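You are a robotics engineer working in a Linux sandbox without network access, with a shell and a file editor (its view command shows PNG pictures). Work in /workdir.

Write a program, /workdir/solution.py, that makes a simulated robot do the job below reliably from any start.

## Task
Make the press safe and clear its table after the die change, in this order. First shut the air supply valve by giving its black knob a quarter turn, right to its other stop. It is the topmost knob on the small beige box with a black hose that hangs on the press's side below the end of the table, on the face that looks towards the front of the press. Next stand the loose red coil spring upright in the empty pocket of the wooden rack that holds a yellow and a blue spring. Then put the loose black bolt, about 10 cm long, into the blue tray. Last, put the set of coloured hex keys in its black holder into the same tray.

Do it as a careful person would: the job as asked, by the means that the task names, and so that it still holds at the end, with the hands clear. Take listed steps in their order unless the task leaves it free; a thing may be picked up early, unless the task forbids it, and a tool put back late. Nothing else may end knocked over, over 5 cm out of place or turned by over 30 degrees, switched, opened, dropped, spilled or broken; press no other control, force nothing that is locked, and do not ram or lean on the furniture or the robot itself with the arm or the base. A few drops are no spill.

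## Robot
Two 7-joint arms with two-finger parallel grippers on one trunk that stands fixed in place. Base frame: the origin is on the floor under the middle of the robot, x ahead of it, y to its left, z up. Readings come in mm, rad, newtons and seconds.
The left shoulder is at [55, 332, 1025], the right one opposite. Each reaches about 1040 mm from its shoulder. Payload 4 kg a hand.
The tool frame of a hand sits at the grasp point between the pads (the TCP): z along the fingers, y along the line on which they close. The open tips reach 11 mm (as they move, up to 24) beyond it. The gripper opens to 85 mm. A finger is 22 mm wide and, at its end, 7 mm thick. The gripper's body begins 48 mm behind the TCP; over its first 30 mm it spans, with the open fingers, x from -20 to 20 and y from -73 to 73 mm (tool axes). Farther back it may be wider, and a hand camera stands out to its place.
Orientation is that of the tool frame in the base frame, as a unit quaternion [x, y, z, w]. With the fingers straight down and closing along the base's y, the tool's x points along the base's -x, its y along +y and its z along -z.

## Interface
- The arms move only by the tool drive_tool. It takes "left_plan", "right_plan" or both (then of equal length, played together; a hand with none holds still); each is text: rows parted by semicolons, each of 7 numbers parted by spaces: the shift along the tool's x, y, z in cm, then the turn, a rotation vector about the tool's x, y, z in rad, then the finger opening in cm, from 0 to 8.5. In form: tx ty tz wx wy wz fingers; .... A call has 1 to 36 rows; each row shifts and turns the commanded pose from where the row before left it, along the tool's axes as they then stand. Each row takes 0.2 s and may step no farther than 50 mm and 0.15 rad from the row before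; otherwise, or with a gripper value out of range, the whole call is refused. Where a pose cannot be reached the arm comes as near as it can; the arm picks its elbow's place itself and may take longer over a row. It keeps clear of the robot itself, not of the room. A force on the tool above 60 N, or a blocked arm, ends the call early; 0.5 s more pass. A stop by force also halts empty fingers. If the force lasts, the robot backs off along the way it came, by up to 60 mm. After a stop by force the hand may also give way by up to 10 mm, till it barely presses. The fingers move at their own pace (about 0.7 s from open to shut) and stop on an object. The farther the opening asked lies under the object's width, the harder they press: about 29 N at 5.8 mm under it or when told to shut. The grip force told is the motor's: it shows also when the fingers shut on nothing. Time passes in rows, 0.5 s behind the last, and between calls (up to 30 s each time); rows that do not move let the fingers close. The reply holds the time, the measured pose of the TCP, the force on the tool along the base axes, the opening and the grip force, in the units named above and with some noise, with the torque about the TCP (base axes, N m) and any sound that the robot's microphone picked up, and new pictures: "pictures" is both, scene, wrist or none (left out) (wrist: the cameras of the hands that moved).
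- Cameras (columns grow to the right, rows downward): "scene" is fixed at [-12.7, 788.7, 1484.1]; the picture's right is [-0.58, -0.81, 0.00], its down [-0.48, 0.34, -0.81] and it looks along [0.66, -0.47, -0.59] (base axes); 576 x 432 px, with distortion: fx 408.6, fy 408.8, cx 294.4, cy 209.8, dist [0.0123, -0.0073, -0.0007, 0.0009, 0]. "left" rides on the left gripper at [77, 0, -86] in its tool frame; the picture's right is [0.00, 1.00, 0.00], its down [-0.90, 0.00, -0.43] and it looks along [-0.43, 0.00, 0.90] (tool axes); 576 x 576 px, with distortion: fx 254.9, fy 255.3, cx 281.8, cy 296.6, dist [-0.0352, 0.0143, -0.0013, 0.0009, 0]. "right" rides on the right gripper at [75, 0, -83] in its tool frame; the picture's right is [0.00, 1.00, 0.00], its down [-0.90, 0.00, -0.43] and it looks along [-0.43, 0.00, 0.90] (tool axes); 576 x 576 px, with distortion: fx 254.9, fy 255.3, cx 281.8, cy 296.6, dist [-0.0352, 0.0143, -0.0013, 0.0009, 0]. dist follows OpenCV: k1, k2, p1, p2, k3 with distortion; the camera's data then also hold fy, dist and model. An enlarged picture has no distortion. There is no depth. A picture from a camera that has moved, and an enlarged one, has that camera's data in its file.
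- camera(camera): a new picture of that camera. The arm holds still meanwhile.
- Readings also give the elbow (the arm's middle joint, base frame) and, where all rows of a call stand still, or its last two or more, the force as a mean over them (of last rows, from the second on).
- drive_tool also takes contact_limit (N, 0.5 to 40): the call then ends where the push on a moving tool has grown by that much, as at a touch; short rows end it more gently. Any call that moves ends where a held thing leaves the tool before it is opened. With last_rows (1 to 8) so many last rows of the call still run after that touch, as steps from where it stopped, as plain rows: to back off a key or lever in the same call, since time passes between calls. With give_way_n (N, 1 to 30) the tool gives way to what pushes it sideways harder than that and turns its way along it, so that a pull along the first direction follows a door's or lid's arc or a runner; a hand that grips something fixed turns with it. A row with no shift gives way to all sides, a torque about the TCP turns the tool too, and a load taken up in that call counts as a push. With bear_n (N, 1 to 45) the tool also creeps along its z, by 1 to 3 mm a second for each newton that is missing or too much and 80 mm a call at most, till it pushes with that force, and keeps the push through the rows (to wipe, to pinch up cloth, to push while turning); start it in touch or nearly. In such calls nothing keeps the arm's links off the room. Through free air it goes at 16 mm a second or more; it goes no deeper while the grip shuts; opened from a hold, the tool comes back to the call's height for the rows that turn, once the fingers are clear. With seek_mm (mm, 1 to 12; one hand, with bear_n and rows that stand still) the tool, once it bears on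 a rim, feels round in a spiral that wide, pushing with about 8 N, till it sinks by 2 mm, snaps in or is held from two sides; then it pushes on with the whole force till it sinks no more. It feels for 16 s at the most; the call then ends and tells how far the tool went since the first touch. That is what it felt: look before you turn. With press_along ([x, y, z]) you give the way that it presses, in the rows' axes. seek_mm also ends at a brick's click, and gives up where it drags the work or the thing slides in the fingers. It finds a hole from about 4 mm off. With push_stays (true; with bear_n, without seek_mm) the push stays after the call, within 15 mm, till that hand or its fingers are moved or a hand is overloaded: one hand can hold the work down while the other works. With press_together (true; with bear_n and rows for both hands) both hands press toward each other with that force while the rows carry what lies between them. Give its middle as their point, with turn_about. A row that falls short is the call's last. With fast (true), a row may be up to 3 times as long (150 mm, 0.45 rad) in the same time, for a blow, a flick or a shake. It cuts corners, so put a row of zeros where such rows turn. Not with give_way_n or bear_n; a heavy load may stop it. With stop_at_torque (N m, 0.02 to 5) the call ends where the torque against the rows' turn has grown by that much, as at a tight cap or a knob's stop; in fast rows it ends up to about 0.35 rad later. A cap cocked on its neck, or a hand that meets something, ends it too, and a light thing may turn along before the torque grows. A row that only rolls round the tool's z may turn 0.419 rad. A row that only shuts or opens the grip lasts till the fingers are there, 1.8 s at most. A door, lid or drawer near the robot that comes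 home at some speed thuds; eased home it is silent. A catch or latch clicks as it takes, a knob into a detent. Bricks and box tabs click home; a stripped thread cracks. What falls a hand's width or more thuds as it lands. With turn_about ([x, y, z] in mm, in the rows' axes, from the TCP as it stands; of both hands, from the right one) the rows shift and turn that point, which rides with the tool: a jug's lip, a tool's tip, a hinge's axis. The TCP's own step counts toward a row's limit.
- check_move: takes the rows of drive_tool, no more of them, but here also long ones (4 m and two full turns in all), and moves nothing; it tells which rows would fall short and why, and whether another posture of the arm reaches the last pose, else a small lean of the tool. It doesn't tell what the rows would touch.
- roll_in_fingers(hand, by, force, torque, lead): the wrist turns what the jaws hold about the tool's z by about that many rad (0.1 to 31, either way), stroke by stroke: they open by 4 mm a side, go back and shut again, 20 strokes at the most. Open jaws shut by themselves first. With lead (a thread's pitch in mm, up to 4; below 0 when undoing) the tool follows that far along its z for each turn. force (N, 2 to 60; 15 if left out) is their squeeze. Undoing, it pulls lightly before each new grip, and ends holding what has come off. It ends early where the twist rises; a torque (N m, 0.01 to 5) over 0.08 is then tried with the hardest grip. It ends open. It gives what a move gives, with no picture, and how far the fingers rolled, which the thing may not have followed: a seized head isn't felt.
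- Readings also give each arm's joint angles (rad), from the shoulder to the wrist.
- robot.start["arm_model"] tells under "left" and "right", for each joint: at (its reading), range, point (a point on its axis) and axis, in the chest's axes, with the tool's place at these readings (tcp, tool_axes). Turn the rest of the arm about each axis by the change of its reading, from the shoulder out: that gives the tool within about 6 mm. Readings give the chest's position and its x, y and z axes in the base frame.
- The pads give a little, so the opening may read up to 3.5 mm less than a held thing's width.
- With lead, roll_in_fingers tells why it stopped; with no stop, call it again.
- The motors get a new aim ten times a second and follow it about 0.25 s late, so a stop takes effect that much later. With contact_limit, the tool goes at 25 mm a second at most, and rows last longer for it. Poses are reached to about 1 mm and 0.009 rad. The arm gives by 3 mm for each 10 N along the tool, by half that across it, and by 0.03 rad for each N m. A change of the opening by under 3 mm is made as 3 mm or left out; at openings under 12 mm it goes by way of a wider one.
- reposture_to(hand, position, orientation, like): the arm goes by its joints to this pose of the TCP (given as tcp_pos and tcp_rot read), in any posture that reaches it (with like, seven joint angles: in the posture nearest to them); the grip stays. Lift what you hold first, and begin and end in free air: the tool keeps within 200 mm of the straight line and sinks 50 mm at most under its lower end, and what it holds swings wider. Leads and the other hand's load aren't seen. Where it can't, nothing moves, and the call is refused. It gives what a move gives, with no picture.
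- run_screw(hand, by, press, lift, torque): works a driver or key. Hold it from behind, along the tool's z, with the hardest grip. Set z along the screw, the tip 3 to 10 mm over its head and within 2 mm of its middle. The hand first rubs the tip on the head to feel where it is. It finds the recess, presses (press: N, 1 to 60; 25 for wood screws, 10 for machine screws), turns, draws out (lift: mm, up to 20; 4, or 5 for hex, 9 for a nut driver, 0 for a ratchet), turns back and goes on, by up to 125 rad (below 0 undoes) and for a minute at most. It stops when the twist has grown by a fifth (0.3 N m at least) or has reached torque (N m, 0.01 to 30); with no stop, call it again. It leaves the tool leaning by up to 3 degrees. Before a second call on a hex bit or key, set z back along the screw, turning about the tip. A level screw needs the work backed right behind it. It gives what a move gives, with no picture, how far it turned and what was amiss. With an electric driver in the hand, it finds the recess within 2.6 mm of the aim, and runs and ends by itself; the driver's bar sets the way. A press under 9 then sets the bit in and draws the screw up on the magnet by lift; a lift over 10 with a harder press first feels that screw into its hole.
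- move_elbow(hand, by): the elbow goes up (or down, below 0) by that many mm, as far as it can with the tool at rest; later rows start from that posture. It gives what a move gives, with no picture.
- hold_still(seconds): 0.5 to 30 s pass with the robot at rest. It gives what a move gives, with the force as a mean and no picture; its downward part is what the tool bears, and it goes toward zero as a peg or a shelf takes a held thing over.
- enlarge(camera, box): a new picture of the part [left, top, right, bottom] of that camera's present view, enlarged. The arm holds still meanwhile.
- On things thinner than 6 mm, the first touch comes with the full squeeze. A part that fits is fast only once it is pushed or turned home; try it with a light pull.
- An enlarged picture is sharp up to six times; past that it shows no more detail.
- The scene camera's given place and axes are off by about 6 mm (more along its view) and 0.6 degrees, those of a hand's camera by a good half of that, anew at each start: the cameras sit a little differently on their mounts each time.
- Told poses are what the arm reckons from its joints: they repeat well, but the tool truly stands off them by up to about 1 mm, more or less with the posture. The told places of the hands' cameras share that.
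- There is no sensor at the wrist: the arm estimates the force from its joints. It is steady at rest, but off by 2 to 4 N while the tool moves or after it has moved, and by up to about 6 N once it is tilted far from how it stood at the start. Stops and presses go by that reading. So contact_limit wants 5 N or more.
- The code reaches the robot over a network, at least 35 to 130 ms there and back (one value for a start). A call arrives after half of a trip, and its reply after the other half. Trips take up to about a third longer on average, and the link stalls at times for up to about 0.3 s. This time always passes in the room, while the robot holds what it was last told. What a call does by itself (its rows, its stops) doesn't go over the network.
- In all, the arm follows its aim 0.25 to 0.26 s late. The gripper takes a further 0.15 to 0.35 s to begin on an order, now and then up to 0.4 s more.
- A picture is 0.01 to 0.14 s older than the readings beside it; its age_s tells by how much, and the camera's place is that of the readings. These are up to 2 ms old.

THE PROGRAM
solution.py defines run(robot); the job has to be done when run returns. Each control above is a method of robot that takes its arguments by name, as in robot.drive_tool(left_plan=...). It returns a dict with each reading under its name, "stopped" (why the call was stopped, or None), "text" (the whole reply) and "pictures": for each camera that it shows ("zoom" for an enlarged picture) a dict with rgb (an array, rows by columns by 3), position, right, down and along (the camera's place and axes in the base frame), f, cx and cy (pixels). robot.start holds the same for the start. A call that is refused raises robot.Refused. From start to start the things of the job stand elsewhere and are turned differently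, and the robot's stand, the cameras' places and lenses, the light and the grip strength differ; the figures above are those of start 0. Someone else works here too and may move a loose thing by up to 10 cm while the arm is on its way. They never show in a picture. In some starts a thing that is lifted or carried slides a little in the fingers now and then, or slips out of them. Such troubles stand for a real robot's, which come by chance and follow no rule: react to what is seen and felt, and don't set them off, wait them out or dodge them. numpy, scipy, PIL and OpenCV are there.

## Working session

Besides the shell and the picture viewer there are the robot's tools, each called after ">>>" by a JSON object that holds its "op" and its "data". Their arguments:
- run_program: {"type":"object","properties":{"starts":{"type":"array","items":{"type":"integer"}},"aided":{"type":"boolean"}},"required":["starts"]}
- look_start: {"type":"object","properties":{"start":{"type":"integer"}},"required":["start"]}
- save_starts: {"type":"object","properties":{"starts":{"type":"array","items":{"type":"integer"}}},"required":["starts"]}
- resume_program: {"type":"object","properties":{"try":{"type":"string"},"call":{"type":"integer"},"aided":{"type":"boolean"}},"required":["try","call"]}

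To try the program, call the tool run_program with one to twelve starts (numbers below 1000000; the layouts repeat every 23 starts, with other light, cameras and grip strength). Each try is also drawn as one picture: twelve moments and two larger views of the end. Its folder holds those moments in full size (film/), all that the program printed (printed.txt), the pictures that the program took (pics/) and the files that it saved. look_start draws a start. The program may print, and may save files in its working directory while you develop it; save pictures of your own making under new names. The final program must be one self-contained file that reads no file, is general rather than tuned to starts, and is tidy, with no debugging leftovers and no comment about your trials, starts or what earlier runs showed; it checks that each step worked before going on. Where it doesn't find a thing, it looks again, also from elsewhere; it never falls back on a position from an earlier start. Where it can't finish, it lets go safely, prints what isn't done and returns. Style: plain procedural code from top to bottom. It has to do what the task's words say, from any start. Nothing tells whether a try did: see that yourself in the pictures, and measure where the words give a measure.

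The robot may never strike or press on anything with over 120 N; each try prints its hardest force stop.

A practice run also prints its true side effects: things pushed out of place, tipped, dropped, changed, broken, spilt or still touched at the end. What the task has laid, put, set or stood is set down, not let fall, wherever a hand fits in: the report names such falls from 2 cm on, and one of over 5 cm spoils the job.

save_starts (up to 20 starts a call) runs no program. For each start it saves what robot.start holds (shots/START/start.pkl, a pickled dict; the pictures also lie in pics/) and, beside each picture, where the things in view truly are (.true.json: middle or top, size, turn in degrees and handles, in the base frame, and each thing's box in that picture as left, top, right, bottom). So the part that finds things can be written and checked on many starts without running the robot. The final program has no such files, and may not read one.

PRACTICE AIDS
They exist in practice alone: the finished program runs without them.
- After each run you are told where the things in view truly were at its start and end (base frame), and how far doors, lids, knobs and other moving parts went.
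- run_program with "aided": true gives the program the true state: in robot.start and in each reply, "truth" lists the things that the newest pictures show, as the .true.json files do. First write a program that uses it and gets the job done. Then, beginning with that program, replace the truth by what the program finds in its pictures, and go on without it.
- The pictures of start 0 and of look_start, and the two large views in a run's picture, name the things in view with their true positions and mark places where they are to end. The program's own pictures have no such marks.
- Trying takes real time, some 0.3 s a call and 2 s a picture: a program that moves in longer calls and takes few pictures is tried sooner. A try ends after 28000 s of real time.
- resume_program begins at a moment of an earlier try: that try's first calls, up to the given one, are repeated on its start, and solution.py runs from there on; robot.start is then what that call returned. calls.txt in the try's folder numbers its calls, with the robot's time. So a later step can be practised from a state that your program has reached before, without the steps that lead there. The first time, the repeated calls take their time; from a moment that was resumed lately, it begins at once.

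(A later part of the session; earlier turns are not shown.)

>>> {"op": "run_program", "data": {"starts": [69,72,73,76,79,80,81,84], "aided": true}}

```text
start 69: the program ran to its end; ended at 1087 s after 320 calls; force stops 0; side effects: tbolt was dropped, not set down; short slot bolt was let fall 14 cm into its place; picture: runs/023_start69/film.png
truly, at the start (base frame, mm): air supply valve middle [504.0, 311.0, 533.0], turned to 45.0 degrees (shut -45.0, open 45.0); die spring middle [848.0, 349.0, 945.0], turned -134.0 degrees; free spring pocket top [831.0, 180.0, 911.0], turned 135.0 degrees; short slot bolt middle [493.0, 515.0, 950.0], turned 121.0 degrees; parts tray middle [706.0, 621.0, 937.0], turned -116.0 degrees; hex key set middle [938.0, 487.0, 914.0], turned 27.0 degrees
truly, at the end (base frame, mm): air supply valve middle [504.0, 311.0, 533.0], turned to 45.0 degrees (shut -45.0, open 45.0); die spring middle [836.0, 179.0, 957.0], turned 124.0 degrees; free spring pocket top [832.0, 178.0, 911.0], turned 136.0 degrees; short slot bolt middle [741.0, 394.0, 889.0], turned 12.0 degrees; parts tray middle [706.0, 621.0, 937.0], turned -116.0 degrees; hex key set middle [938.0, 487.0, 914.0], turned 27.0 degrees
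truly, parts that move: air supply valve turns from -45 (shut) to 45 (open) degrees: 45 at the start, 45 to 45 on the way, 45 at the end
move-spring/l/c2/t30 <spring slot 90> move-spring/l/c5/t20 SLIP move-spring/l/c3/t15 move-bolt/l/c5/t30 <bolt slot 132> move-bolt/l/c4/t5 move-bolt/l/c4/t5 move-bolt/l/c4/t5 move-bolt/l/c4/t5 move-bolt/l/c4/t5 move-bolt/l/c4/t5 move-bolt/l/c4/t5 move-bolt/l/c4/t5 move-bolt/l/c4/t5 move-bolt/l/c4/t5 move-bolt/l/c4/t5 move-bolt/l/c4/t5 move-bolt/l/c4/t5 move-bolt/l/c4/t5 move-bolt/l/c4/t5 Not done: putting the bolt into the tray; putting the hex keys into the tray. Reason: too many attempts failed.

start 72: the program ran to its end; ended at 290 s after 135 calls; force stops 0; side effects: none; picture: runs/023_start72/film.png
truly, at the start (base frame, mm): air supply valve middle [576.0, -87.0, 533.0], turned to 45.0 degrees (shut -45.0, open 45.0); die spring middle [695.0, -492.0, 945.0], turned 69.0 degrees; free spring pocket top [715.0, -410.0, 911.0], turned 90.0 degrees; short slot bolt middle [676.0, -144.0, 950.0], turned 140.0 degrees; parts tray middle [908.0, 12.0, 937.0], turned 4.0 degrees; hex key set middle [896.0, -225.0, 914.0], turned 148.0 degrees
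truly, at the end (base frame, mm): air supply valve middle [576.0, -87.0, 533.0], turned to 45.0 degrees (shut -45.0, open 45.0); die spring middle [714.0, -412.0, 957.0], turned 48.0 degrees; free spring pocket top [715.0, -410.0, 911.0], turned 90.0 degrees; short slot bolt middle [694.0, -245.0, 916.0], turned 96.0 degrees; parts tray middle [908.0, 12.0, 937.0], turned 4.0 degrees; hex key set middle [896.0, -225.0, 914.0], turned 148.0 degrees
truly, parts that move: air supply valve turns from -45 (shut) to 45 (open) degrees: 45 at the start, 45 to 45 on the way, 45 at the end
move-spring/r/c2/t30 <spring flat 0> move-spring/r/c2/t30 move-bolt/r/c5/t50 <bolt slot 99> move-bolt/r/c7/t51 move-bolt/r/c5/t35 move-bolt/r/c8/t37 Not done: putting the bolt into the tray; putting the hex keys into the tray. Reason: could not find the bolt.

start 73: the program ran to its end; ended at 462 s after 211 calls; force stops 0; side effects: none; picture: runs/023_start73/film.png
truly, at the start (base frame, mm): air supply valve middle [626.0, -37.0, 533.0], turned to 45.0 degrees (shut -45.0, open 45.0); die spring middle [721.0, -188.0, 945.0], turned 91.0 degrees; free spring pocket top [765.0, -360.0, 911.0], turned 90.0 degrees; short slot bolt middle [717.0, -56.0, 950.0], turned 50.0 degrees; parts tray middle [914.0, 38.0, 937.0], turned 109.0 degrees; hex key set middle [848.0, -220.0, 914.0], turned 142.0 degrees
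truly, at the end (base frame, mm): air supply valve middle [626.0, -37.0, 533.0], turned to 45.0 degrees (shut -45.0, open 45.0); die spring middle [763.0, -361.0, 957.0], turned 153.0 degrees; free spring pocket top [765.0, -360.0, 911.0], turned 90.0 degrees; short slot bolt middle [867.0, -7.0, 954.0], turned 32.0 degrees; parts tray middle [916.0, 37.0, 937.0], turned 109.0 degrees; hex key set middle [948.0, 35.0, 918.0], turned 178.0 degrees
truly, parts that move: air supply valve turns from -45 (shut) to 45 (open) degrees: 45 at the start, 45 to 45 on the way, 45 at the end
move-spring/r/c2/t30 <spring flat 90> move-spring/r/c6/t40 move-spring/r/c3/t15 move-bolt/r/c5/t45 nodrop move-tray/r/c3/t50 move-keys/r/c6/t35 <keys flat 0> move-keys/r/c6/t45 move-tray/r/c3/t30 move-keys/r/c5/t30 move-tray/r/c3/t50

start 76: the program ran to its end; ended at 1112 s after 375 calls; force stops 0; side effects: none; picture: runs/023_start76/film.png
truly, at the start (base frame, mm): air supply valve middle [504.0, 311.0, 533.0], turned to 45.0 degrees (shut -45.0, open 45.0); die spring middle [795.0, 403.0, 945.0], turned 36.0 degrees; free spring pocket top [831.0, 180.0, 911.0], turned 135.0 degrees; short slot bolt middle [580.0, 371.0, 950.0], turned 125.0 degrees; parts tray middle [765.0, 702.0, 937.0], turned 66.0 degrees; hex key set middle [761.0, 288.0, 914.0], turned 63.0 degrees
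truly, at the end (base frame, mm): air supply valve middle [504.0, 311.0, 533.0], turned to 45.0 degrees (shut -45.0, open 45.0); die spring middle [833.0, 182.0, 957.0], turned -58.0 degrees; free spring pocket top [831.0, 180.0, 911.0], turned 135.0 degrees; short slot bolt middle [857.0, 406.0, 916.0], turned 90.0 degrees; parts tray middle [765.0, 702.0, 937.0], turned 66.0 degrees; hex key set middle [761.0, 288.0, 914.0], turned 63.0 degrees
truly, parts that move: air supply valve turns from -45 (shut) to 45 (open) degrees: 45 at the start, 45 to 45 on the way, 45 at the end
move-spring/l/c2/t30 <spring flat 90> move-spring/l/c3/t15 move-bolt/l/c5/t35 <bolt slot 99> move-bolt/l/c6/t18 move-bolt/l/c7/t42 move-bolt/l/c5/t25 move-bolt/l/c5/t30 move-bolt/l/c6/t30 move-bolt/l/c5/t30 move-bolt/l/c6/t30 move-bolt/l/c5/t30 move-bolt/l/c5/t30 move-bolt/l/c5/t30 move-bolt/l/c5/t30 move-bolt/l/c5/t30 move-bolt/l/c5/t30 move-bolt/l/c6/t30 move-bolt/l/c5/t30 Not done: putting the bolt into the tray; putting the hex keys into the tray. Reason: too many attempts failed.

start 79: the program ran to its end; ended at 1000 s after 303 calls; force stops 0; side effects: none; picture: runs/023_start79/film.png
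truly, at the start (base frame, mm): air supply valve middle [504.0, 311.0, 533.0], turned to 45.0 degrees (shut -45.0, open 45.0); die spring middle [814.0, 421.0, 945.0], turned 129.0 degrees; free spring pocket top [831.0, 180.0, 911.0], turned 135.0 degrees; short slot bolt middle [614.0, 461.0, 950.0], turned 6.0 degrees; parts tray middle [758.0, 693.0, 937.0], turned 178.0 degrees; hex key set middle [708.0, 346.0, 914.0], turned -128.0 degrees
truly, at the end (base frame, mm): air supply valve middle [504.0, 311.0, 533.0], turned to 45.0 degrees (shut -45.0, open 45.0); die spring middle [830.0, 180.0, 957.0], turned 167.0 degrees; free spring pocket top [831.0, 180.0, 911.0], turned 135.0 degrees; short slot bolt middle [828.0, 342.0, 913.0], turned 75.0 degrees; parts tray middle [758.0, 693.0, 937.0], turned 178.0 degrees; hex key set middle [707.0, 343.0, 914.0], turned -126.0 degrees
truly, parts that move: air supply valve turns from -45 (shut) to 45 (open) degrees: 45 at the start, 45 to 45 on the way, 45 at the end
move-spring/l/c2/t30 <spring slot 90> move-spring/l/c6/t36 move-spring/l/c3/t15 move-bolt/l/c5/t30 <bolt slot 77> move-bolt/l/c5/t15 move-bolt/l/c5/t15 move-bolt/l/c5/t5 move-bolt/l/c4/t5 move-bolt/l/c5/t5 move-bolt/l/c5/t5 move-bolt/l/c5/t25 SLIP move-bolt/l/c5/t25 SLIP move-bolt/l/c5/t25 move-bolt/l/c5/t25 move-bolt/l/c5/t25 move-bolt/l/c5/t25 move-bolt/l/c5/t5 move-bolt/l/c5/t25 SLIP move-bolt/l/c5/t25 SLIP Not done: putting the bolt into the tray; putting the hex keys into the tray. Reason: too many attempts failed.

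start 80: the program ran to its end; ended at 94 s after 40 calls; force stops 0; side effects: none; picture: runs/023_start80/film.png
truly, at the start (base frame, mm): air supply valve middle [676.0, -86.0, 533.0], turned to 45.0 degrees (shut -45.0, open 45.0); die spring middle [753.0, -270.0, 945.0], turned -180.0 degrees; free spring pocket top [815.0, -410.0, 911.0], turned 90.0 degrees; short slot bolt middle [760.0, -9.0, 950.0], turned -171.0 degrees; parts tray middle [941.0, -21.0, 937.0], turned 174.0 degrees; hex key set middle [837.0, -270.0, 914.0], turned 80.0 degrees
truly, at the end (base frame, mm): air supply valve middle [676.0, -86.0, 533.0], turned to 45.0 degrees (shut -45.0, open 45.0); die spring middle [982.0, -343.0, 918.0], turned -81.0 degrees; free spring pocket top [815.0, -410.0, 911.0], turned 90.0 degrees; short slot bolt middle [760.0, -9.0, 950.0], turned -171.0 degrees; parts tray middle [941.0, -21.0, 937.0], turned 174.0 degrees; hex key set middle [837.0, -270.0, 914.0], turned 80.0 degrees
truly, parts that move: air supply valve turns from -45 (shut) to 45 (open) degrees: 45 at the start, 45 to 45 on the way, 45 at the end
move-spring/r/c2/t30 <spring flat 90> Not done: standing the red spring in the rack; putting the bolt into the tray; putting the hex keys into the tray. Reason: no hand can reach it.

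start 81: the program ran to its end; ended at 308 s after 140 calls; force stops 0; side effects: none; picture: runs/023_start81/film.png
truly, at the start (base frame, mm): air supply valve middle [504.0, 311.0, 533.0], turned to 45.0 degrees (shut -45.0, open 45.0); die spring middle [754.0, 231.0, 945.0], turned -135.0 degrees; free spring pocket top [831.0, 180.0, 911.0], turned 135.0 degrees; short slot bolt middle [574.0, 364.0, 950.0], turned -124.0 degrees; parts tray middle [765.0, 673.0, 937.0], turned -14.0 degrees; hex key set middle [815.0, 324.0, 914.0], turned -173.0 degrees
truly, at the end (base frame, mm): air supply valve middle [504.0, 311.0, 533.0], turned to 45.0 degrees (shut -45.0, open 45.0); die spring middle [829.0, 181.0, 957.0], turned 32.0 degrees; free spring pocket top [831.0, 180.0, 911.0], turned 135.0 degrees; short slot bolt middle [776.0, 743.0, 920.0], turned 4.0 degrees; parts tray middle [765.0, 675.0, 937.0], turned -15.0 degrees; hex key set middle [763.0, 660.0, 918.0], turned -175.0 degrees
truly, parts that move: air supply valve turns from -45 (shut) to 45 (open) degrees: 45 at the start, 45 to 45 on the way, 45 at the end
move-spring/l/c2/t30 <spring slot 90> move-spring/l/c3/t15 move-bolt/l/c5/t30 <bolt slot 74> move-bolt/l/c7/t21 move-keys/l/c5/t25 <keys flat 0> move-keys/l/c6/t30

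start 84: the program ran to its end; ended at 338 s after 176 calls; force stops 0; side effects: none; picture: runs/023_start84/film.png
truly, at the start (base frame, mm): air supply valve middle [626.0, -86.0, 533.0], turned to 45.0 degrees (shut -45.0, open 45.0); die spring middle [727.0, -317.0, 945.0], turned 88.0 degrees; free spring pocket top [765.0, -410.0, 911.0], turned 90.0 degrees; short slot bolt middle [801.0, -27.0, 950.0], turned 152.0 degrees; parts tray middle [939.0, -39.0, 937.0], turned 179.0 degrees; hex key set middle [821.0, -243.0, 914.0], turned -85.0 degrees
truly, at the end (base frame, mm): air supply valve middle [626.0, -86.0, 533.0], turned to 45.0 degrees (shut -45.0, open 45.0); die spring middle [764.0, -408.0, 957.0], turned 90.0 degrees; free spring pocket top [765.0, -410.0, 911.0], turned 90.0 degrees; short slot bolt middle [915.0, -104.0, 954.0], turned 160.0 degrees; parts tray middle [939.0, -43.0, 937.0], turned 179.0 degrees; hex key set middle [942.0, -14.0, 918.0], turned -172.0 degrees
truly, parts that move: air supply valve turns from -45 (shut) to 45 (open) degrees: 45 at the start, 45 to 45 on the way, 45 at the end
move-spring/r/c2/t30 SLIP <spring flat 0> move-spring/r/c2/t30 move-bolt/r/c5/t45 nodrop move-keys/r/c6/t45 <keys flat 0> move-keys/r/c4/t25 move-tray/r/c3/t50 move-keys/r/c6/t35 move-tray/l/c3/t55
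```

```bash
cd /workdir/dev; ls; ls parts; wc -l parts/*; cat mk.sh; ls /workdir; ls /workdir/runs 2>/dev/null | tail -50
```

```text
an.py
avg.pkl
c1.py
c2.py
c3.py
c4.py
c5.py
common.py
data.py
ds.py
e1.py
e10.py
e11.py
e12.py
e13.py
e14.py
e2.py
e3.py
e4.py
e5.py
e6.py
e7.py
e8.py
e9.py
ed.py
f1.py
f2.py
f3.py
f4.py
f5.py
f6.py
f7.py
f8.py
f9.py
keysviews.pkl
kin.py
m0.png
m1.png
m2.png
m3.png
mk.sh
mont.py
mounts.pkl
mounts4.pkl
o1.txt
o2.txt
obs.pkl
off.py
ortho.py
parts
parts_v1
res0.pkl
res1.pkl
summ.py
t.png
t1.py
t10.py
t11.py
t2.py
t3.py
t4.py
t5.py
t6.py
t7.py
t8.py
t9.py
t_bolt.png
t_keys.png
tile.py
truecal.pkl
tumble.py
tune.py
v1.py
v10.py
v11.py
v2.py
v3.py
v4.py
v5.py
v6.py
v7.py
v8.py
v9.py
vs.py
x1.py
x2.py
x3.py
x4.py
x5.py
x6.py
x7.py
x8.py
x9.py
xlib.py
dbg.py
p0_head.py
p1_motion.py
p2_truth.py
p2a_core.py
p2b_find.py
p3_plan.py
p4_steps.py
   72 parts/dbg.py
  260 parts/p0_head.py
  237 parts/p1_motion.py
   23 parts/p2_truth.py
  214 parts/p2a_core.py
  155 parts/p2b_find.py
  300 parts/p3_plan.py
  294 parts/p4_steps.py
 1555 total
#!/bin/bash
# mk.sh [extra]
cd /workdir/dev; cat parts/p0_head.py parts/p1_motion.py parts/p2a_core.py parts/p2b_find.py parts/p3_plan.py parts/p4_steps.py parts/dbg.py $1 > ../solution.py; python -m py_compile ../solution.py
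__pycache__
dev
pics
runs
shots
solution.py
start0
017_start20
017_start21
017_start22
017_start7
018_start1
018_start12
018_start15
018_start18
018_start19
018_start2
018_start4
018_start6
019_start1
019_start15
019_start18
019_start19
019_start2
019_start4
020_start1
020_start19
021_start23
021_start25
021_start26
021_start27
021_start28
021_start29
021_start30
021_start31
021_start32
021_start33
021_start34
021_start35
022_start46
022_start49
022_start50
022_start53
022_start56
022_start57
022_start58
022_start59
022_start60
022_start61
023_start69
023_start72
023_start73
023_start76
023_start79
023_start80
023_start81
023_start84
```

```bash
cd /workdir/dev; cat parts/p0_head* parts/p1_motion*
```

```text
"""Shut the press's air valve, rack the red spring, and put the bolt and the hex keys into the tray.

Lengths are in mm. A pose is a 4 x 4 matrix in the robot's base frame. The press frame has its origin on the floor
under the valve's knob, x along the table away from its end, and y towards the front of the press.
"""
from itertools import combinations, product
from types import SimpleNamespace

import cv2
import numpy as np
from scipy import ndimage, optimize
from scipy.spatial.transform import Rotation

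HANDS = ("left", "right")
UPPER_ARM, FOREARM, WRIST_TO_TCP = 420.7, 314.4, 309.5
STRETCH = 729.0
KNUCKLE_PLATE, KNUCKLE_HOLES = (19.5, 0, -60), ((24.04, -3.9), (29.67, 2.7))
LAYERS = ("light", "either", "steel", "red", "blue", "warm", "yellow", "rough")
BALL = np.array([corner / np.linalg.norm(corner) for corner in product((-1, 0, 1), repeat=3) if any(corner)])
LOOKOUT = np.array([0, -0.35, 0, 1.69, 0, 1.02, 0])

TABLE_Z = 900.0
SLOTS, SLOT_WIDTH = (225.4, 416.3, 600.0), 26.0
KNOB_Z, KNOB_OPEN, KNOB_SHUT = 533.0, np.pi / 4, -np.pi / 4
RACK_SIZE = np.array([200.0, 82.0, 45.0])
POCKET_PITCH, POCKET_WIDTH, POCKET_FLOOR = 58.0, 44.0, 11.5
SPRING_RADIUS, SPRING_LENGTH = 19.5, 90.0
BOLT_RADIUS, BOLT_LENGTH, HEAD_WIDTH, HEAD_HEIGHT = 8.0, 100.0, 42.0, 18.0
KEYS_SIZE = np.array([105.0, 36.0, 28.0])
TRAY_SIZE = np.array([160.0, 220.0, 75.0])
TRAY_FLOOR = 4.0
HEIGHTS = {"spring": SPRING_LENGTH, "bolt": BOLT_LENGTH, "keys": KEYS_SIZE[2], "tray": TRAY_SIZE[2], "rack": RACK_SIZE[2]}
SCATTER = 130.0
# Ways of resting: tipped about which axis by how many degrees, the height of the middle, how often the thing looks
# the same in a whole turn, and how much that way is favoured. The odd ways are those of a thing that has fallen.
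USUAL_RESTS = {"spring": [("y", 0, 45, 360, 0), ("y", 90, 18, 2, 0), ("y", 90, 12, 2, 0.03)], "bolt": [("y", 0, 50, 4, 0)],
               "keys": [("y", 0, 14, 1, 0)], "rack": [("y", 0, 22.5, 1, 0)], "tray": [("y", 0, 37.5, 2, 0)]}
ODD_RESTS = {"spring": [("y", 25, 48, 1, -0.1), ("y", 48, 43, 1, -0.1), ("y", 70, 32, 1, -0.1)],
             "bolt": [("y", 99, 15.5, 1, 0), ("y", 90, 8, 1, 0.03), ("y", 65, 17, 1, 0.05)],
             "keys": [("x", 180, 14, 2, 0), ("x", 90, 18, 2, 0), ("x", 146, 9, 1, 0.03)]}
SEARCH_STEPS = {"spring": (12, 40), "bolt": (8, 35), "keys": (7, 32), "rack": (18, 70), "tray": (24, 100)}
FAINT = 0.2
EVIDENCE, CERTAIN = {"spring": 0.3, "bolt": 0.43, "keys": 0.42, "rack": 0.33, "tray": 0.32, "toppled": 0.3}, 0.58
RACK_SPOT = (196.6, -310.0, 900.0)
KNOB_RADIUS, BLADE_FRONT = 21.0, 32.0
RELEASE = 16.0
HOVER, NEAR = 130.0, 50.0
EASY = 7.5
MOVED = 10.0
# Spots on the table (x, y in the press frame) to look at one after the other, and from how far.
VANTAGES = ((270, -80, 430), (180, -300, 380), (220, 80, 380), (400, -100, 340), (150, -120, 330), (300, -450, 430))
# Sideways steps with which the spring is offered to its pocket.
NUDGES = ((0, 0), (3, 3), (-3, -3), (3, -3), (-3, 3), (6, 0), (-6, 0), (0, 6), (0, -6))

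# The press and what stands around it, as boxes (x0, x1, y0, y1, z0, z1) in the press frame.
FURNITURE = {
    "table": (24.5, 2500, -642, 198.7, 750, 900),
    "bed": (62, 2500, -640, 132, 0, 750),
    "studs": (100, 2500, -640, 200, 660, 750),
    "bracket": (-30, 20, 115, 165, 770, 850),
    "valve box": (-45, 62, -110, 0, 330, 590),
    "transformer": (-430, -60, -680, -130, 0, 710),
    "column": (50, 280, -950, -640, 0, 2500),
    "gusset": (90, 240, -660, -410, 1410, 1610),
    "crown": (90, 2500, -1000, -40, 1605, 3000),
    "slide": (155, 2500, -640, -55, 1475, 1610),
    "switch panel": (-220, 95, -1000, -620, 1190, 1900),
    "clamp": (495, 700, -280, -220, 900, 975),
    "die": (650, 2500, -640, -85, 900, 2500),
    "step block": (401, 459, -114, -66, 900, 935),
    "slot nut": (518, 566, -552, -498, 900, 935),
    "control desk": (130, 600, 800, 960, 0, 730),
    "pedestal": (-750, -380, 380, 850, 0, 390),
    "conveyor": (-3000, -300, -2000, -1000, 0, 900),
}
# The robot's own beam, column and mast, in the base frame.
TRUNK = ((-220, 165, -465, 465, 660, 740), (-90, 90, -90, 90, 0, 660), (-170, -30, -70, 70, 740, 1700))

state = SimpleNamespace()


class Trouble(Exception):
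    """A step could not be done."""


# ---------------------------------------------------------------- geometry

def make_pose(position=(0, 0, 0), rotation=np.eye(3)):
    position, rotation = np.asarray(position, float), np.asarray(rotation, float)
    pose = np.zeros(np.broadcast_shapes(position.shape[:-1], rotation.shape[:-2]) + (4, 4))
    pose[..., :3, :3], pose[..., :3, 3], pose[..., 3, 3] = rotation, position, 1
    return pose


def twist(vectors):
    """The poses that turn by rotation vectors."""
    vectors = np.asarray(vectors, float)
    return make_pose(rotation=Rotation.from_rotvec(vectors.reshape(-1, 3)).as_matrix().reshape(vectors.shape + (3,)))


def spin(axis, angle):
    """The poses that turn by angles (rad) about the axis x, y or z."""
    return twist(np.multiply.outer(angle, np.eye(3)["xyz".index(axis)]))


def turn(axis, angle):
    return spin(axis, angle)[..., :3, :3]


def shift(x=0.0, y=0.0, z=0.0):
    return make_pose(np.stack(np.broadcast_arrays(x, y, z), -1))


def apply(pose, points):
    return np.asarray(points, float) @ np.swapaxes(pose[..., :3, :3], -1, -2) + (
        pose[..., None, :3, 3] if pose.ndim > 2 else pose[:3, 3])


def grid(*axes):
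    return [values.ravel() for values in np.meshgrid(*axes, indexing="ij")]


def unit(vector):
    return vector / np.linalg.norm(vector, axis=-1, keepdims=True)


def heading(pose):
    return np.arctan2(pose[..., 1, 0], pose[..., 0, 0])


def wrap(angle, period=2 * np.pi):
    return (angle + period / 2) % period - period / 2


def pointing(azimuth, tilt, roll=0.0):
    """The tool's axes with the fingers tilted from straight down towards an azimuth; unrolled, the camera is on top."""
    return turn("z", azimuth) @ turn("y", np.pi - np.asarray(tilt)) @ turn("z", np.pi + np.asarray(roll))


def between(poses, step, swing):
    """Poses along the straight way through the given ones, the first left out."""
    way = []
    for a, b in zip(poses[:-1], poses[1:]):
        move, rotation = b[:3, 3] - a[:3, 3], Rotation.from_matrix(a[:3, :3].T @ b[:3, :3]).as_rotvec()
        count = max(1, int(np.ceil(max(np.linalg.norm(move) / step, np.linalg.norm(rotation) / swing))))
        share = np.arange(1, count + 1)[:, None] / count
        way.append(make_pose(a[:3, 3] + share * move, a[:3, :3] @ Rotation.from_rotvec(share * rotation).as_matrix()))
    return np.concatenate(way)


# ---------------------------------------------------------------- shapes and clearance

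def box(frame, limits, rounding=0.0):
    """A solid: its pose, its half sizes and the radius of its upright edges."""
    low, high = np.array(limits, float).reshape(3, 2).T
    return frame @ make_pose((low + high) / 2), (high - low) / 2, rounding


def post(frame, radius, z0, z1):
    return box(frame, (-radius, radius, -radius, radius, z0, z1), radius)


def thing_solids(name, pose):
    """The solids of a loose thing, whose frame lies at the middle of its underside."""
    if name == "spring":
        return [post(pose, SPRING_RADIUS, 0, SPRING_LENGTH)]
    if name == "bolt":
        h = HEAD_WIDTH / 2
        return [post(pose, BOLT_RADIUS, 0, BOLT_LENGTH), box(pose, (-h, h, -h, h, 0, HEAD_HEIGHT))]
    if name == "keys":
        x, y, z = KEYS_SIZE
        return [box(pose, (-x / 2, x / 2, -y / 2, y / 2, 0, z))]
    if name == "rack":
        x, y, z = RACK_SIZE / (2, 2, 1)
        springs = [pose @ shift(k * POCKET_PITCH, 0, POCKET_FLOOR) for k in (0, 1)]
        return [box(pose, (-x, x, -y, y, 0, z))] + [post(at, SPRING_RADIUS + 2, 0, SPRING_LENGTH) for at in springs]
    x, y, z = TRAY_SIZE / (2, 2, 1)
    return [box(pose, limits) for limits in (
        (-x, -x + 9, -y, y, 0, z), (x - 9, x, -y, y, 0, z), (-x, x, -y, -y + 9, 0, z), (-x, x, y - 9, y, 0, z),
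        (-x, x, -y, y, 0, TRAY_FLOOR))]


def room_solids(without=(), things=None):
    """Everything that a hand has to keep clear of, apart from the named things."""
    solids = [box(np.eye(4), limits) for limits in TRUNK]
    if state.press is not None:
        solids += [box(state.press, limits) for name, limits in FURNITURE.items() if name not in without]
    for name, pose in (state.things if things is None else things).items():
        if name not in without:
            solids += thing_solids(name, pose)
    return solids


def distance(points, solid):
    pose, half, rounding = solid
    x, y, z = np.moveaxis(np.abs((points - pose[:3, 3]) @ pose[:3, :3]) - half, -1, 0)
    x, y = x + rounding, y + rounding
    side = np.hypot(np.maximum(x, 0), np.maximum(y, 0)) + np.minimum(np.maximum(x, y), 0) - rounding
    return np.hypot(np.maximum(side, 0), np.maximum(z, 0)) + np.minimum(np.maximum(side, z), 0)


def clearance(centres, radii, solids, enough=80.0):
    """The least gap between each set of balls and the solids."""
    gaps = np.full(centres.shape[:-2], enough)
    middle = centres.mean(-2)
    extent = (np.linalg.norm(centres - middle[..., None, :], axis=-1) + radii).max(-1)
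    for solid in solids:
        near = distance(middle, solid) - extent < gaps
        gaps[near] = np.minimum(gaps[near], (distance(centres[near], solid) - radii).min(-1))
    return gaps


def finger_tip(width):
    """How far the tips reach beyond the TCP at an opening."""
    return np.sqrt(57.15 ** 2 - (width / 2 - 5.1) ** 2) - 32.2


def hand_balls(width):
    """Balls (x, y, z, radius) in the tool frame that fill the gripper with its camera."""
    inner, tip = width / 2, finger_tip(width)
    knuckle = np.array([np.interp(width, (0, 40, 85), (56, 62, 65)), np.interp(width, (0, 40, 85), (-68, -80, -92))])
    finger = [(x, inner + 3.5, tip - 3.5, 3.5) for x in (-8, 0, 8)]
    finger += [(x, inner + 6.5, tip - z, 6.5) for x in (-5, 5) for z in (13, 23, 33)]
    finger += [(x, inner + 8, tip - 45, 7) for x in (-13, 13)]
    finger += [(x, y, z, 8) for x in (-6, 6) for y, z in np.linspace((inner + 25, tip - 47), knuckle, 5)]
    finger += [(x, y, z, 7) for x in (-13, 13) for y, z in np.linspace((inner + 8, tip - 45), (13, -76), 4)[1:]]
    finger += [(0, 14, -68, 20), (0, 24, -84, 20)]
    balls = finger + [(x, -y, z, r) for x, y, z, r in finger]
    balls += [(x, y, -112, 14) for x, y in 25 * turn("z", np.arange(10) * np.pi / 5)[:, :2, 0]]
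    balls += [(0, 0, z, 41) for z in (-135, -160, -190, -220)]
    balls += [(81, 0, -100, 22), (55, 0, -116, 9), (-44, 0, -97, 17), (-44, 0, -112, 17)]
    balls += [(x, y, -153, 15) for x in (45, 64) for y in (-34, -12, 12, 34)]
    return np.array(balls)


def thing_balls(name):
    """Balls that fill a loose thing, in its own frame."""
    if name == "spring":
        return np.array([(0, 0, z, SPRING_RADIUS) for z in np.linspace(15, SPRING_LENGTH - 15, 5)]
                        + [(x, y, z, 5) for x, y in 14.5 * turn("z", np.arange(8) * np.pi / 4)[:, :2, 0]
                           for z in (5, SPRING_LENGTH - 5)])
    if name == "bolt":
        return np.array([(0, 0, z, BOLT_RADIUS) for z in np.linspace(20, BOLT_LENGTH - 9, 6)]
                        + [(x, y, 9, 9) for x, y in product((-14, 0, 14), repeat=2)])
    if name == "tray":
        x, y = TRAY_SIZE[:2] / 2 - 10
        rim = [(a, b) for a in np.linspace(-x, x, 9) for b in np.linspace(-y, y, 12) if abs(a) == x or abs(b) == y]
        return np.array([(a, b, z, r) for a, b in rim for z, r in ((25, 5), (65, 10))])
    return np.array([(x, y, z, 8) for x in np.linspace(-46, 46, 8) for y in (-11, 11) for z in (8, 20)])


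def middle(name, pose):
    return pose[..., :3, 3] + pose[..., :3, 2] * HEIGHTS[name] / 2


def balls_gap(poses, balls, solids, enough=80.0):
    poses = np.reshape(poses, (-1, 4, 4))
    return clearance(apply(poses, balls[:, :3]), balls[:, 3], solids, enough)


# ---------------------------------------------------------------- the arms' kinematics

def forward(hand, joints):
    """The tool poses, and the joints' points and axes, for rows of joint angles."""
    model = state.robot.start["arm_model"][hand]
    joints = np.atleast_2d(joints)
    frame = np.broadcast_to(state.chest, (len(joints), 4, 4))
    points, axes = [], []
    for point, axis, change in zip(np.array(model["point"]), unit(np.array(model["axis"])), (joints - model["at"]).T):
        points.append(frame[:, :3, :3] @ point + frame[:, :3, 3])
        axes.append(frame[:, :3, :3] @ axis)
        rotation = Rotation.from_rotvec(change[:, None] * axis).as_matrix()
        frame = frame @ make_pose(point - rotation @ point, rotation)
    tool = make_pose(model["tcp"], Rotation.from_matrix(np.transpose(model["tool_axes"])).as_matrix())
    return frame @ tool, np.stack(points, 1), np.stack(axes, 1)


def joint_range(hand):
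    return np.array(state.robot.start["arm_model"][hand]["range"]).T


def shoulder(hand):
    points = state.robot.start["arm_model"][hand]["point"]
    return apply(state.chest, [points[0][0], points[0][1], points[1][2]])


def stretch(hand, poses):
    """How far the wrist is from the shoulder."""
    return np.linalg.norm(poses[..., :3, 3] - WRIST_TO_TCP * poses[..., :3, 2] - shoulder(hand), axis=-1)


def converge(hand, joints, pose):
    """Move rows of joint angles to a pose by the least change. Gives the angles and what is left of the error."""
    low, high = joint_range(hand)
    for _ in range(12):
        tool, points, axes = forward(hand, joints)
        angle = Rotation.from_matrix(pose[:3, :3] @ np.swapaxes(tool[:, :3, :3], 1, 2)).as_rotvec()
        error = np.hstack([pose[:3, 3] - tool[:, :3, 3], 300 * angle])
        if np.abs(error).max() < 0.3:
            break
        slope = np.concatenate([np.cross(axes, tool[:, None, :3, 3] - points), 300 * axes], 2)
        change = (slope @ np.linalg.solve(np.swapaxes(slope, 1, 2) @ slope + 50 * np.eye(6), error[..., None]))[..., 0]
        joints = np.clip(joints + change / np.maximum(1, np.abs(change).max(1, keepdims=True) / 0.3), low, high)
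    return joints, np.linalg.norm(error, axis=1)


def postures(hand, pose):
    """Joint angles that reach a pose, for several swings of the elbow and both bends of the wrist."""
    reach = pose[:3, 3] - WRIST_TO_TCP * pose[:3, 2] - shoulder(hand)
    length, side = np.linalg.norm(reach), 1 if hand == "left" else -1
    if not 260 < length < UPPER_ARM + FOREARM - 2:
        return np.zeros((0, 7))
    along = reach / length
    across = unit(np.cross(along, (0, 0, 1)))
    bend = np.arccos((UPPER_ARM ** 2 + length ** 2 - FOREARM ** 2) / (2 * UPPER_ARM * length))
    found = []
    for swing in (0, -0.35, 0.35, -0.7, 0.7):
        upper = np.cos(bend) * along + np.sin(bend) * (np.cos(swing) * np.cross(across, along) + np.sin(swing) * across)
        fore = unit(reach - UPPER_ARM * upper)
        hinge = unit(np.cross(upper, fore))
        a = np.column_stack([np.cross(hinge, upper), hinge, upper])
        b = np.column_stack([np.cross(hinge, fore), hinge, fore]).T @ pose[:3, :3] * (-1, -1, 1)
        for lean, flip in product((1, -1), repeat=2):
            angles = [[np.arctan2(s * m[1, 2], s * m[0, 2]), s * np.arccos(np.clip(m[2, 2], -1, 1)),
                       np.arctan2(s * m[2, 1], -s * m[2, 0])] for m, s in ((a, lean), (b, flip))]
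            found.append(np.r_[angles[0], np.arccos(upper @ fore), angles[1]] * (-side, 1, side, 1, side, 1, side))
    low, high = joint_range(hand)
    found = np.array([q for q in found if np.all((q > low) & (q < high)) and abs(q[0]) < 2.2]).reshape(-1, 7)
    if not len(found):
        return found
    found, error = converge(hand, found, pose)
    return found[error < 1]


def follow(hand, joints, poses):
    """The joint angles on the straight way through the poses for each first posture, and the worst miss of each."""
    tracks, misses = [np.atleast_2d(joints)], 0
    for pose in between(poses, 40, 0.15):
        joints, error = converge(hand, tracks[-1], pose)
        tracks.append(joints)
        misses = np.maximum(misses, error)
    return np.stack(tracks, 1), misses


def arm_balls(points):
    """The centres and radii of balls that fill the links, given the joints' points."""
    upper = np.linspace(points[:, 1], points[:, 3], 7, axis=1)[:, 2:]
    fore = np.linspace(points[:, 3], points[:, 5], 6, axis=1)[:, 1:]
    wrist = (0.7 * points[:, 5] + 0.3 * points[:, 6])[:, None]
    return np.concatenate([upper, fore, wrist], 1), np.array([55, 55, 55, 58, 66, 58, 50, 50, 50, 56, 48.0])


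def other_hand(hand):
    return HANDS[1 - HANDS.index(hand)]


def other_arm(hand):
    other = other_hand(hand)
    tool, points, _ = forward(other, joints_of(other))
    centres, radii = arm_balls(points)
    solids = [post(make_pose(centre), radius, -radius, radius) for centre, radius in zip(centres[0], radii)]
    return solids + [box(tool[0], (-60, 100, -76, 76, -260, 25)), post(make_pose(shoulder(other)), 65, -290, 65)]


def arm_gap(hand, joints, solids, balls=None):
    """The least gap to the solids for rows of joint angles: of the links, and of balls that ride with the tool."""
    tool, points, _ = forward(hand, joints)
    gaps = clearance(*arm_balls(points), solids)
    return gaps if balls is None else np.minimum(gaps, balls_gap(tool, balls, solids))


def best_posture(hand, poses, solids, joints=None):
    """A posture for the first pose from which the arm can follow them all with its links clear, or None."""
    joints = postures(hand, poses[0]) if joints is None else np.atleast_2d(joints)
    if not len(joints):
        return None
    tracks, misses = follow(hand, joints, poses)
    low, high = joint_range(hand)
    spare = np.minimum(tracks - low, high - tracks).min((1, 2))
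    gaps = arm_gap(hand, tracks.reshape(-1, 7), solids).reshape(len(joints), -1).min(1)
    cost = (0.3 * np.linalg.norm(joints - joints_of(hand), axis=1) + np.abs(np.diff(tracks, axis=1)).max(2).sum(1)
            + 0.5 * np.abs(joints[:, 2]) - 6 * np.minimum(spare, 0.3) - gaps / 25)
    cost[(misses > 2) | (gaps < 12) | (spare < 0.03)] = np.inf
    return joints[np.argmin(cost)] if np.isfinite(cost.min()) else None


def route(hand, goal, solids, balls):
    """Joint angles that lead from the present posture to the goal, bent round the solids, or None."""
    start, (low, high) = joints_of(hand), joint_range(hand)
    wanted = min(45, arm_gap(hand, [start, goal], solids, balls).min() - 3)
    best, shares = np.linspace(start, goal, 4), np.linspace(0, 1, 9)[1:, None]
    for spread in (0, 0.2, 0.5, 0.4, 0.3, 0.2, 0.6, 0.4, 0.3, 0.2, 0.1, 0.8, 0.5, 0.3, 0.2, 0.1):
        trials = np.repeat(best[None], 40 if spread else 1, 0)
        bends = state.random.normal(size=(len(trials) - 1, 1, 7)) + 0.6 * state.random.normal(size=trials[1:, 1:3].shape)
        trials[1:, 1:3] = np.clip(trials[1:, 1:3] + spread * bends, low + 0.05, high - 0.05)
        steps = np.diff(trials, axis=1)
        samples = trials[:, :-1, None] + shares * steps[:, :, None]
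        gaps = arm_gap(hand, samples.reshape(-1, 7), solids, balls).reshape(len(trials), -1)
        lack = np.maximum(wanted - gaps, 0)
        choice = np.argmin(lack.sum(1) + 10 * np.linalg.norm(steps, axis=2).sum(1))
        best = trials[choice]
        if not lack[choice].any():
            break
    if lack[choice].max() > wanted / 2 and lack[choice].max() > 2:
        return None
    return best if spread else best[[0, -1]]


# ---------------------------------------------------------------- moving

def call(control, **arguments):
    """Use a control of the robot and keep its readings."""
    reply = getattr(state.robot, control)(**arguments)
    state.reading.update({key: value for key, value in reply.items() if key.startswith(HANDS)})
    return reply


def tool_pose(hand):
    return make_pose(state.reading[hand + "_tcp_pos"], Rotation.from_quat(state.reading[hand + "_tcp_rot"]).as_matrix())


def joints_of(hand):
    return np.array(state.reading[hand + "_joint angles"], float)


def opening(hand):
    return state.reading[hand + "_width"]


def drive(hand, poses, width=None, step=40.0, swing=0.12, **options):
    """Move the tool straight through the poses, by so much a row. Gives the reason for an early stop, or None."""
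    if width is not None:
        state.width[hand] = float(np.clip(width, 0, 85))
    way = np.concatenate([[tool_pose(hand)], between([tool_pose(hand), *poses], step, swing)])
    moves = np.linalg.inv(way[:-1]) @ way[1:]
    rows = np.column_stack([moves[:, :3, 3] / 10, Rotation.from_matrix(moves[:, :3, :3]).as_rotvec(),
                            np.full(len(moves), state.width[hand] / 10)])
    for first in range(0, len(rows), 36):
        plan = "; ".join(" ".join(f"{value:.4f}" for value in row) for row in rows[first:first + 36])
        reply = call("drive_tool", **{hand + "_plan": plan}, **options)
        if reply["stopped"]:
            return reply["stopped"]
    return None


def set_fingers(hand, width):
    """Open or shut the fingers where the hand stands. Gives the opening that they come to."""
    drive(hand, [tool_pose(hand)], width)
    return opening(hand)


def travel(hand, goal, balls=None):
    """Take the arm through free air to a posture."""
    balls = hand_balls(opening(hand)) if balls is None else balls
    for _ in range(4):
        way = route(hand, goal, room_solids() + other_arm(hand), balls)
        if way is None:
            continue
        hops = [q for a, b in zip(way[:-1], way[1:])
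                for q in np.linspace(a, b, 2 + int(np.abs((b - a) * (1.5, 1.5, 1, 1, 1, 1, 0.5)).max() / 0.9))[1:]]
        try:
            for joints, pose in zip(hops, forward(hand, hops)[0]):
                if call("reposture_to", hand=hand, position=pose[:3, 3].tolist(), like=joints.tolist(),
                        orientation=Rotation.from_matrix(pose[:3, :3]).as_quat().tolist())["stopped"]:
                    raise Trouble(f"the {hand} arm was stopped on its way")
            return
        except state.robot.Refused:
            continue
    raise Trouble(f"the {hand} arm found no clear way")


def park(hand):
    if np.abs(joints_of(hand) - LOOKOUT).max() > 0.1:
        travel(hand, LOOKOUT)


def bring(hand, joints, width):
    """Park the other hand, set this one's fingers and take it to a posture."""
    park(other_hand(hand))
    state.busy = hand
    if abs(opening(hand) - width) > 2:
        set_fingers(hand, width)
    travel(hand, joints)


def begin(robot):
    start = robot.start
    state.robot, state.random = robot, np.random.default_rng(0)
    state.reading = {key: value for key, value in start.items() if key.startswith(HANDS)}
    state.chest = make_pose(start["chest position"], np.transpose(start["chest axes"]))
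    state.width = {hand: min(opening(hand), 85.0) for hand in HANDS}
    state.mount = {hand: np.eye(4) for hand in HANDS}
    state.press, state.things, state.fallen, state.busy, state.tray_home = None, {}, {}, None, None
```

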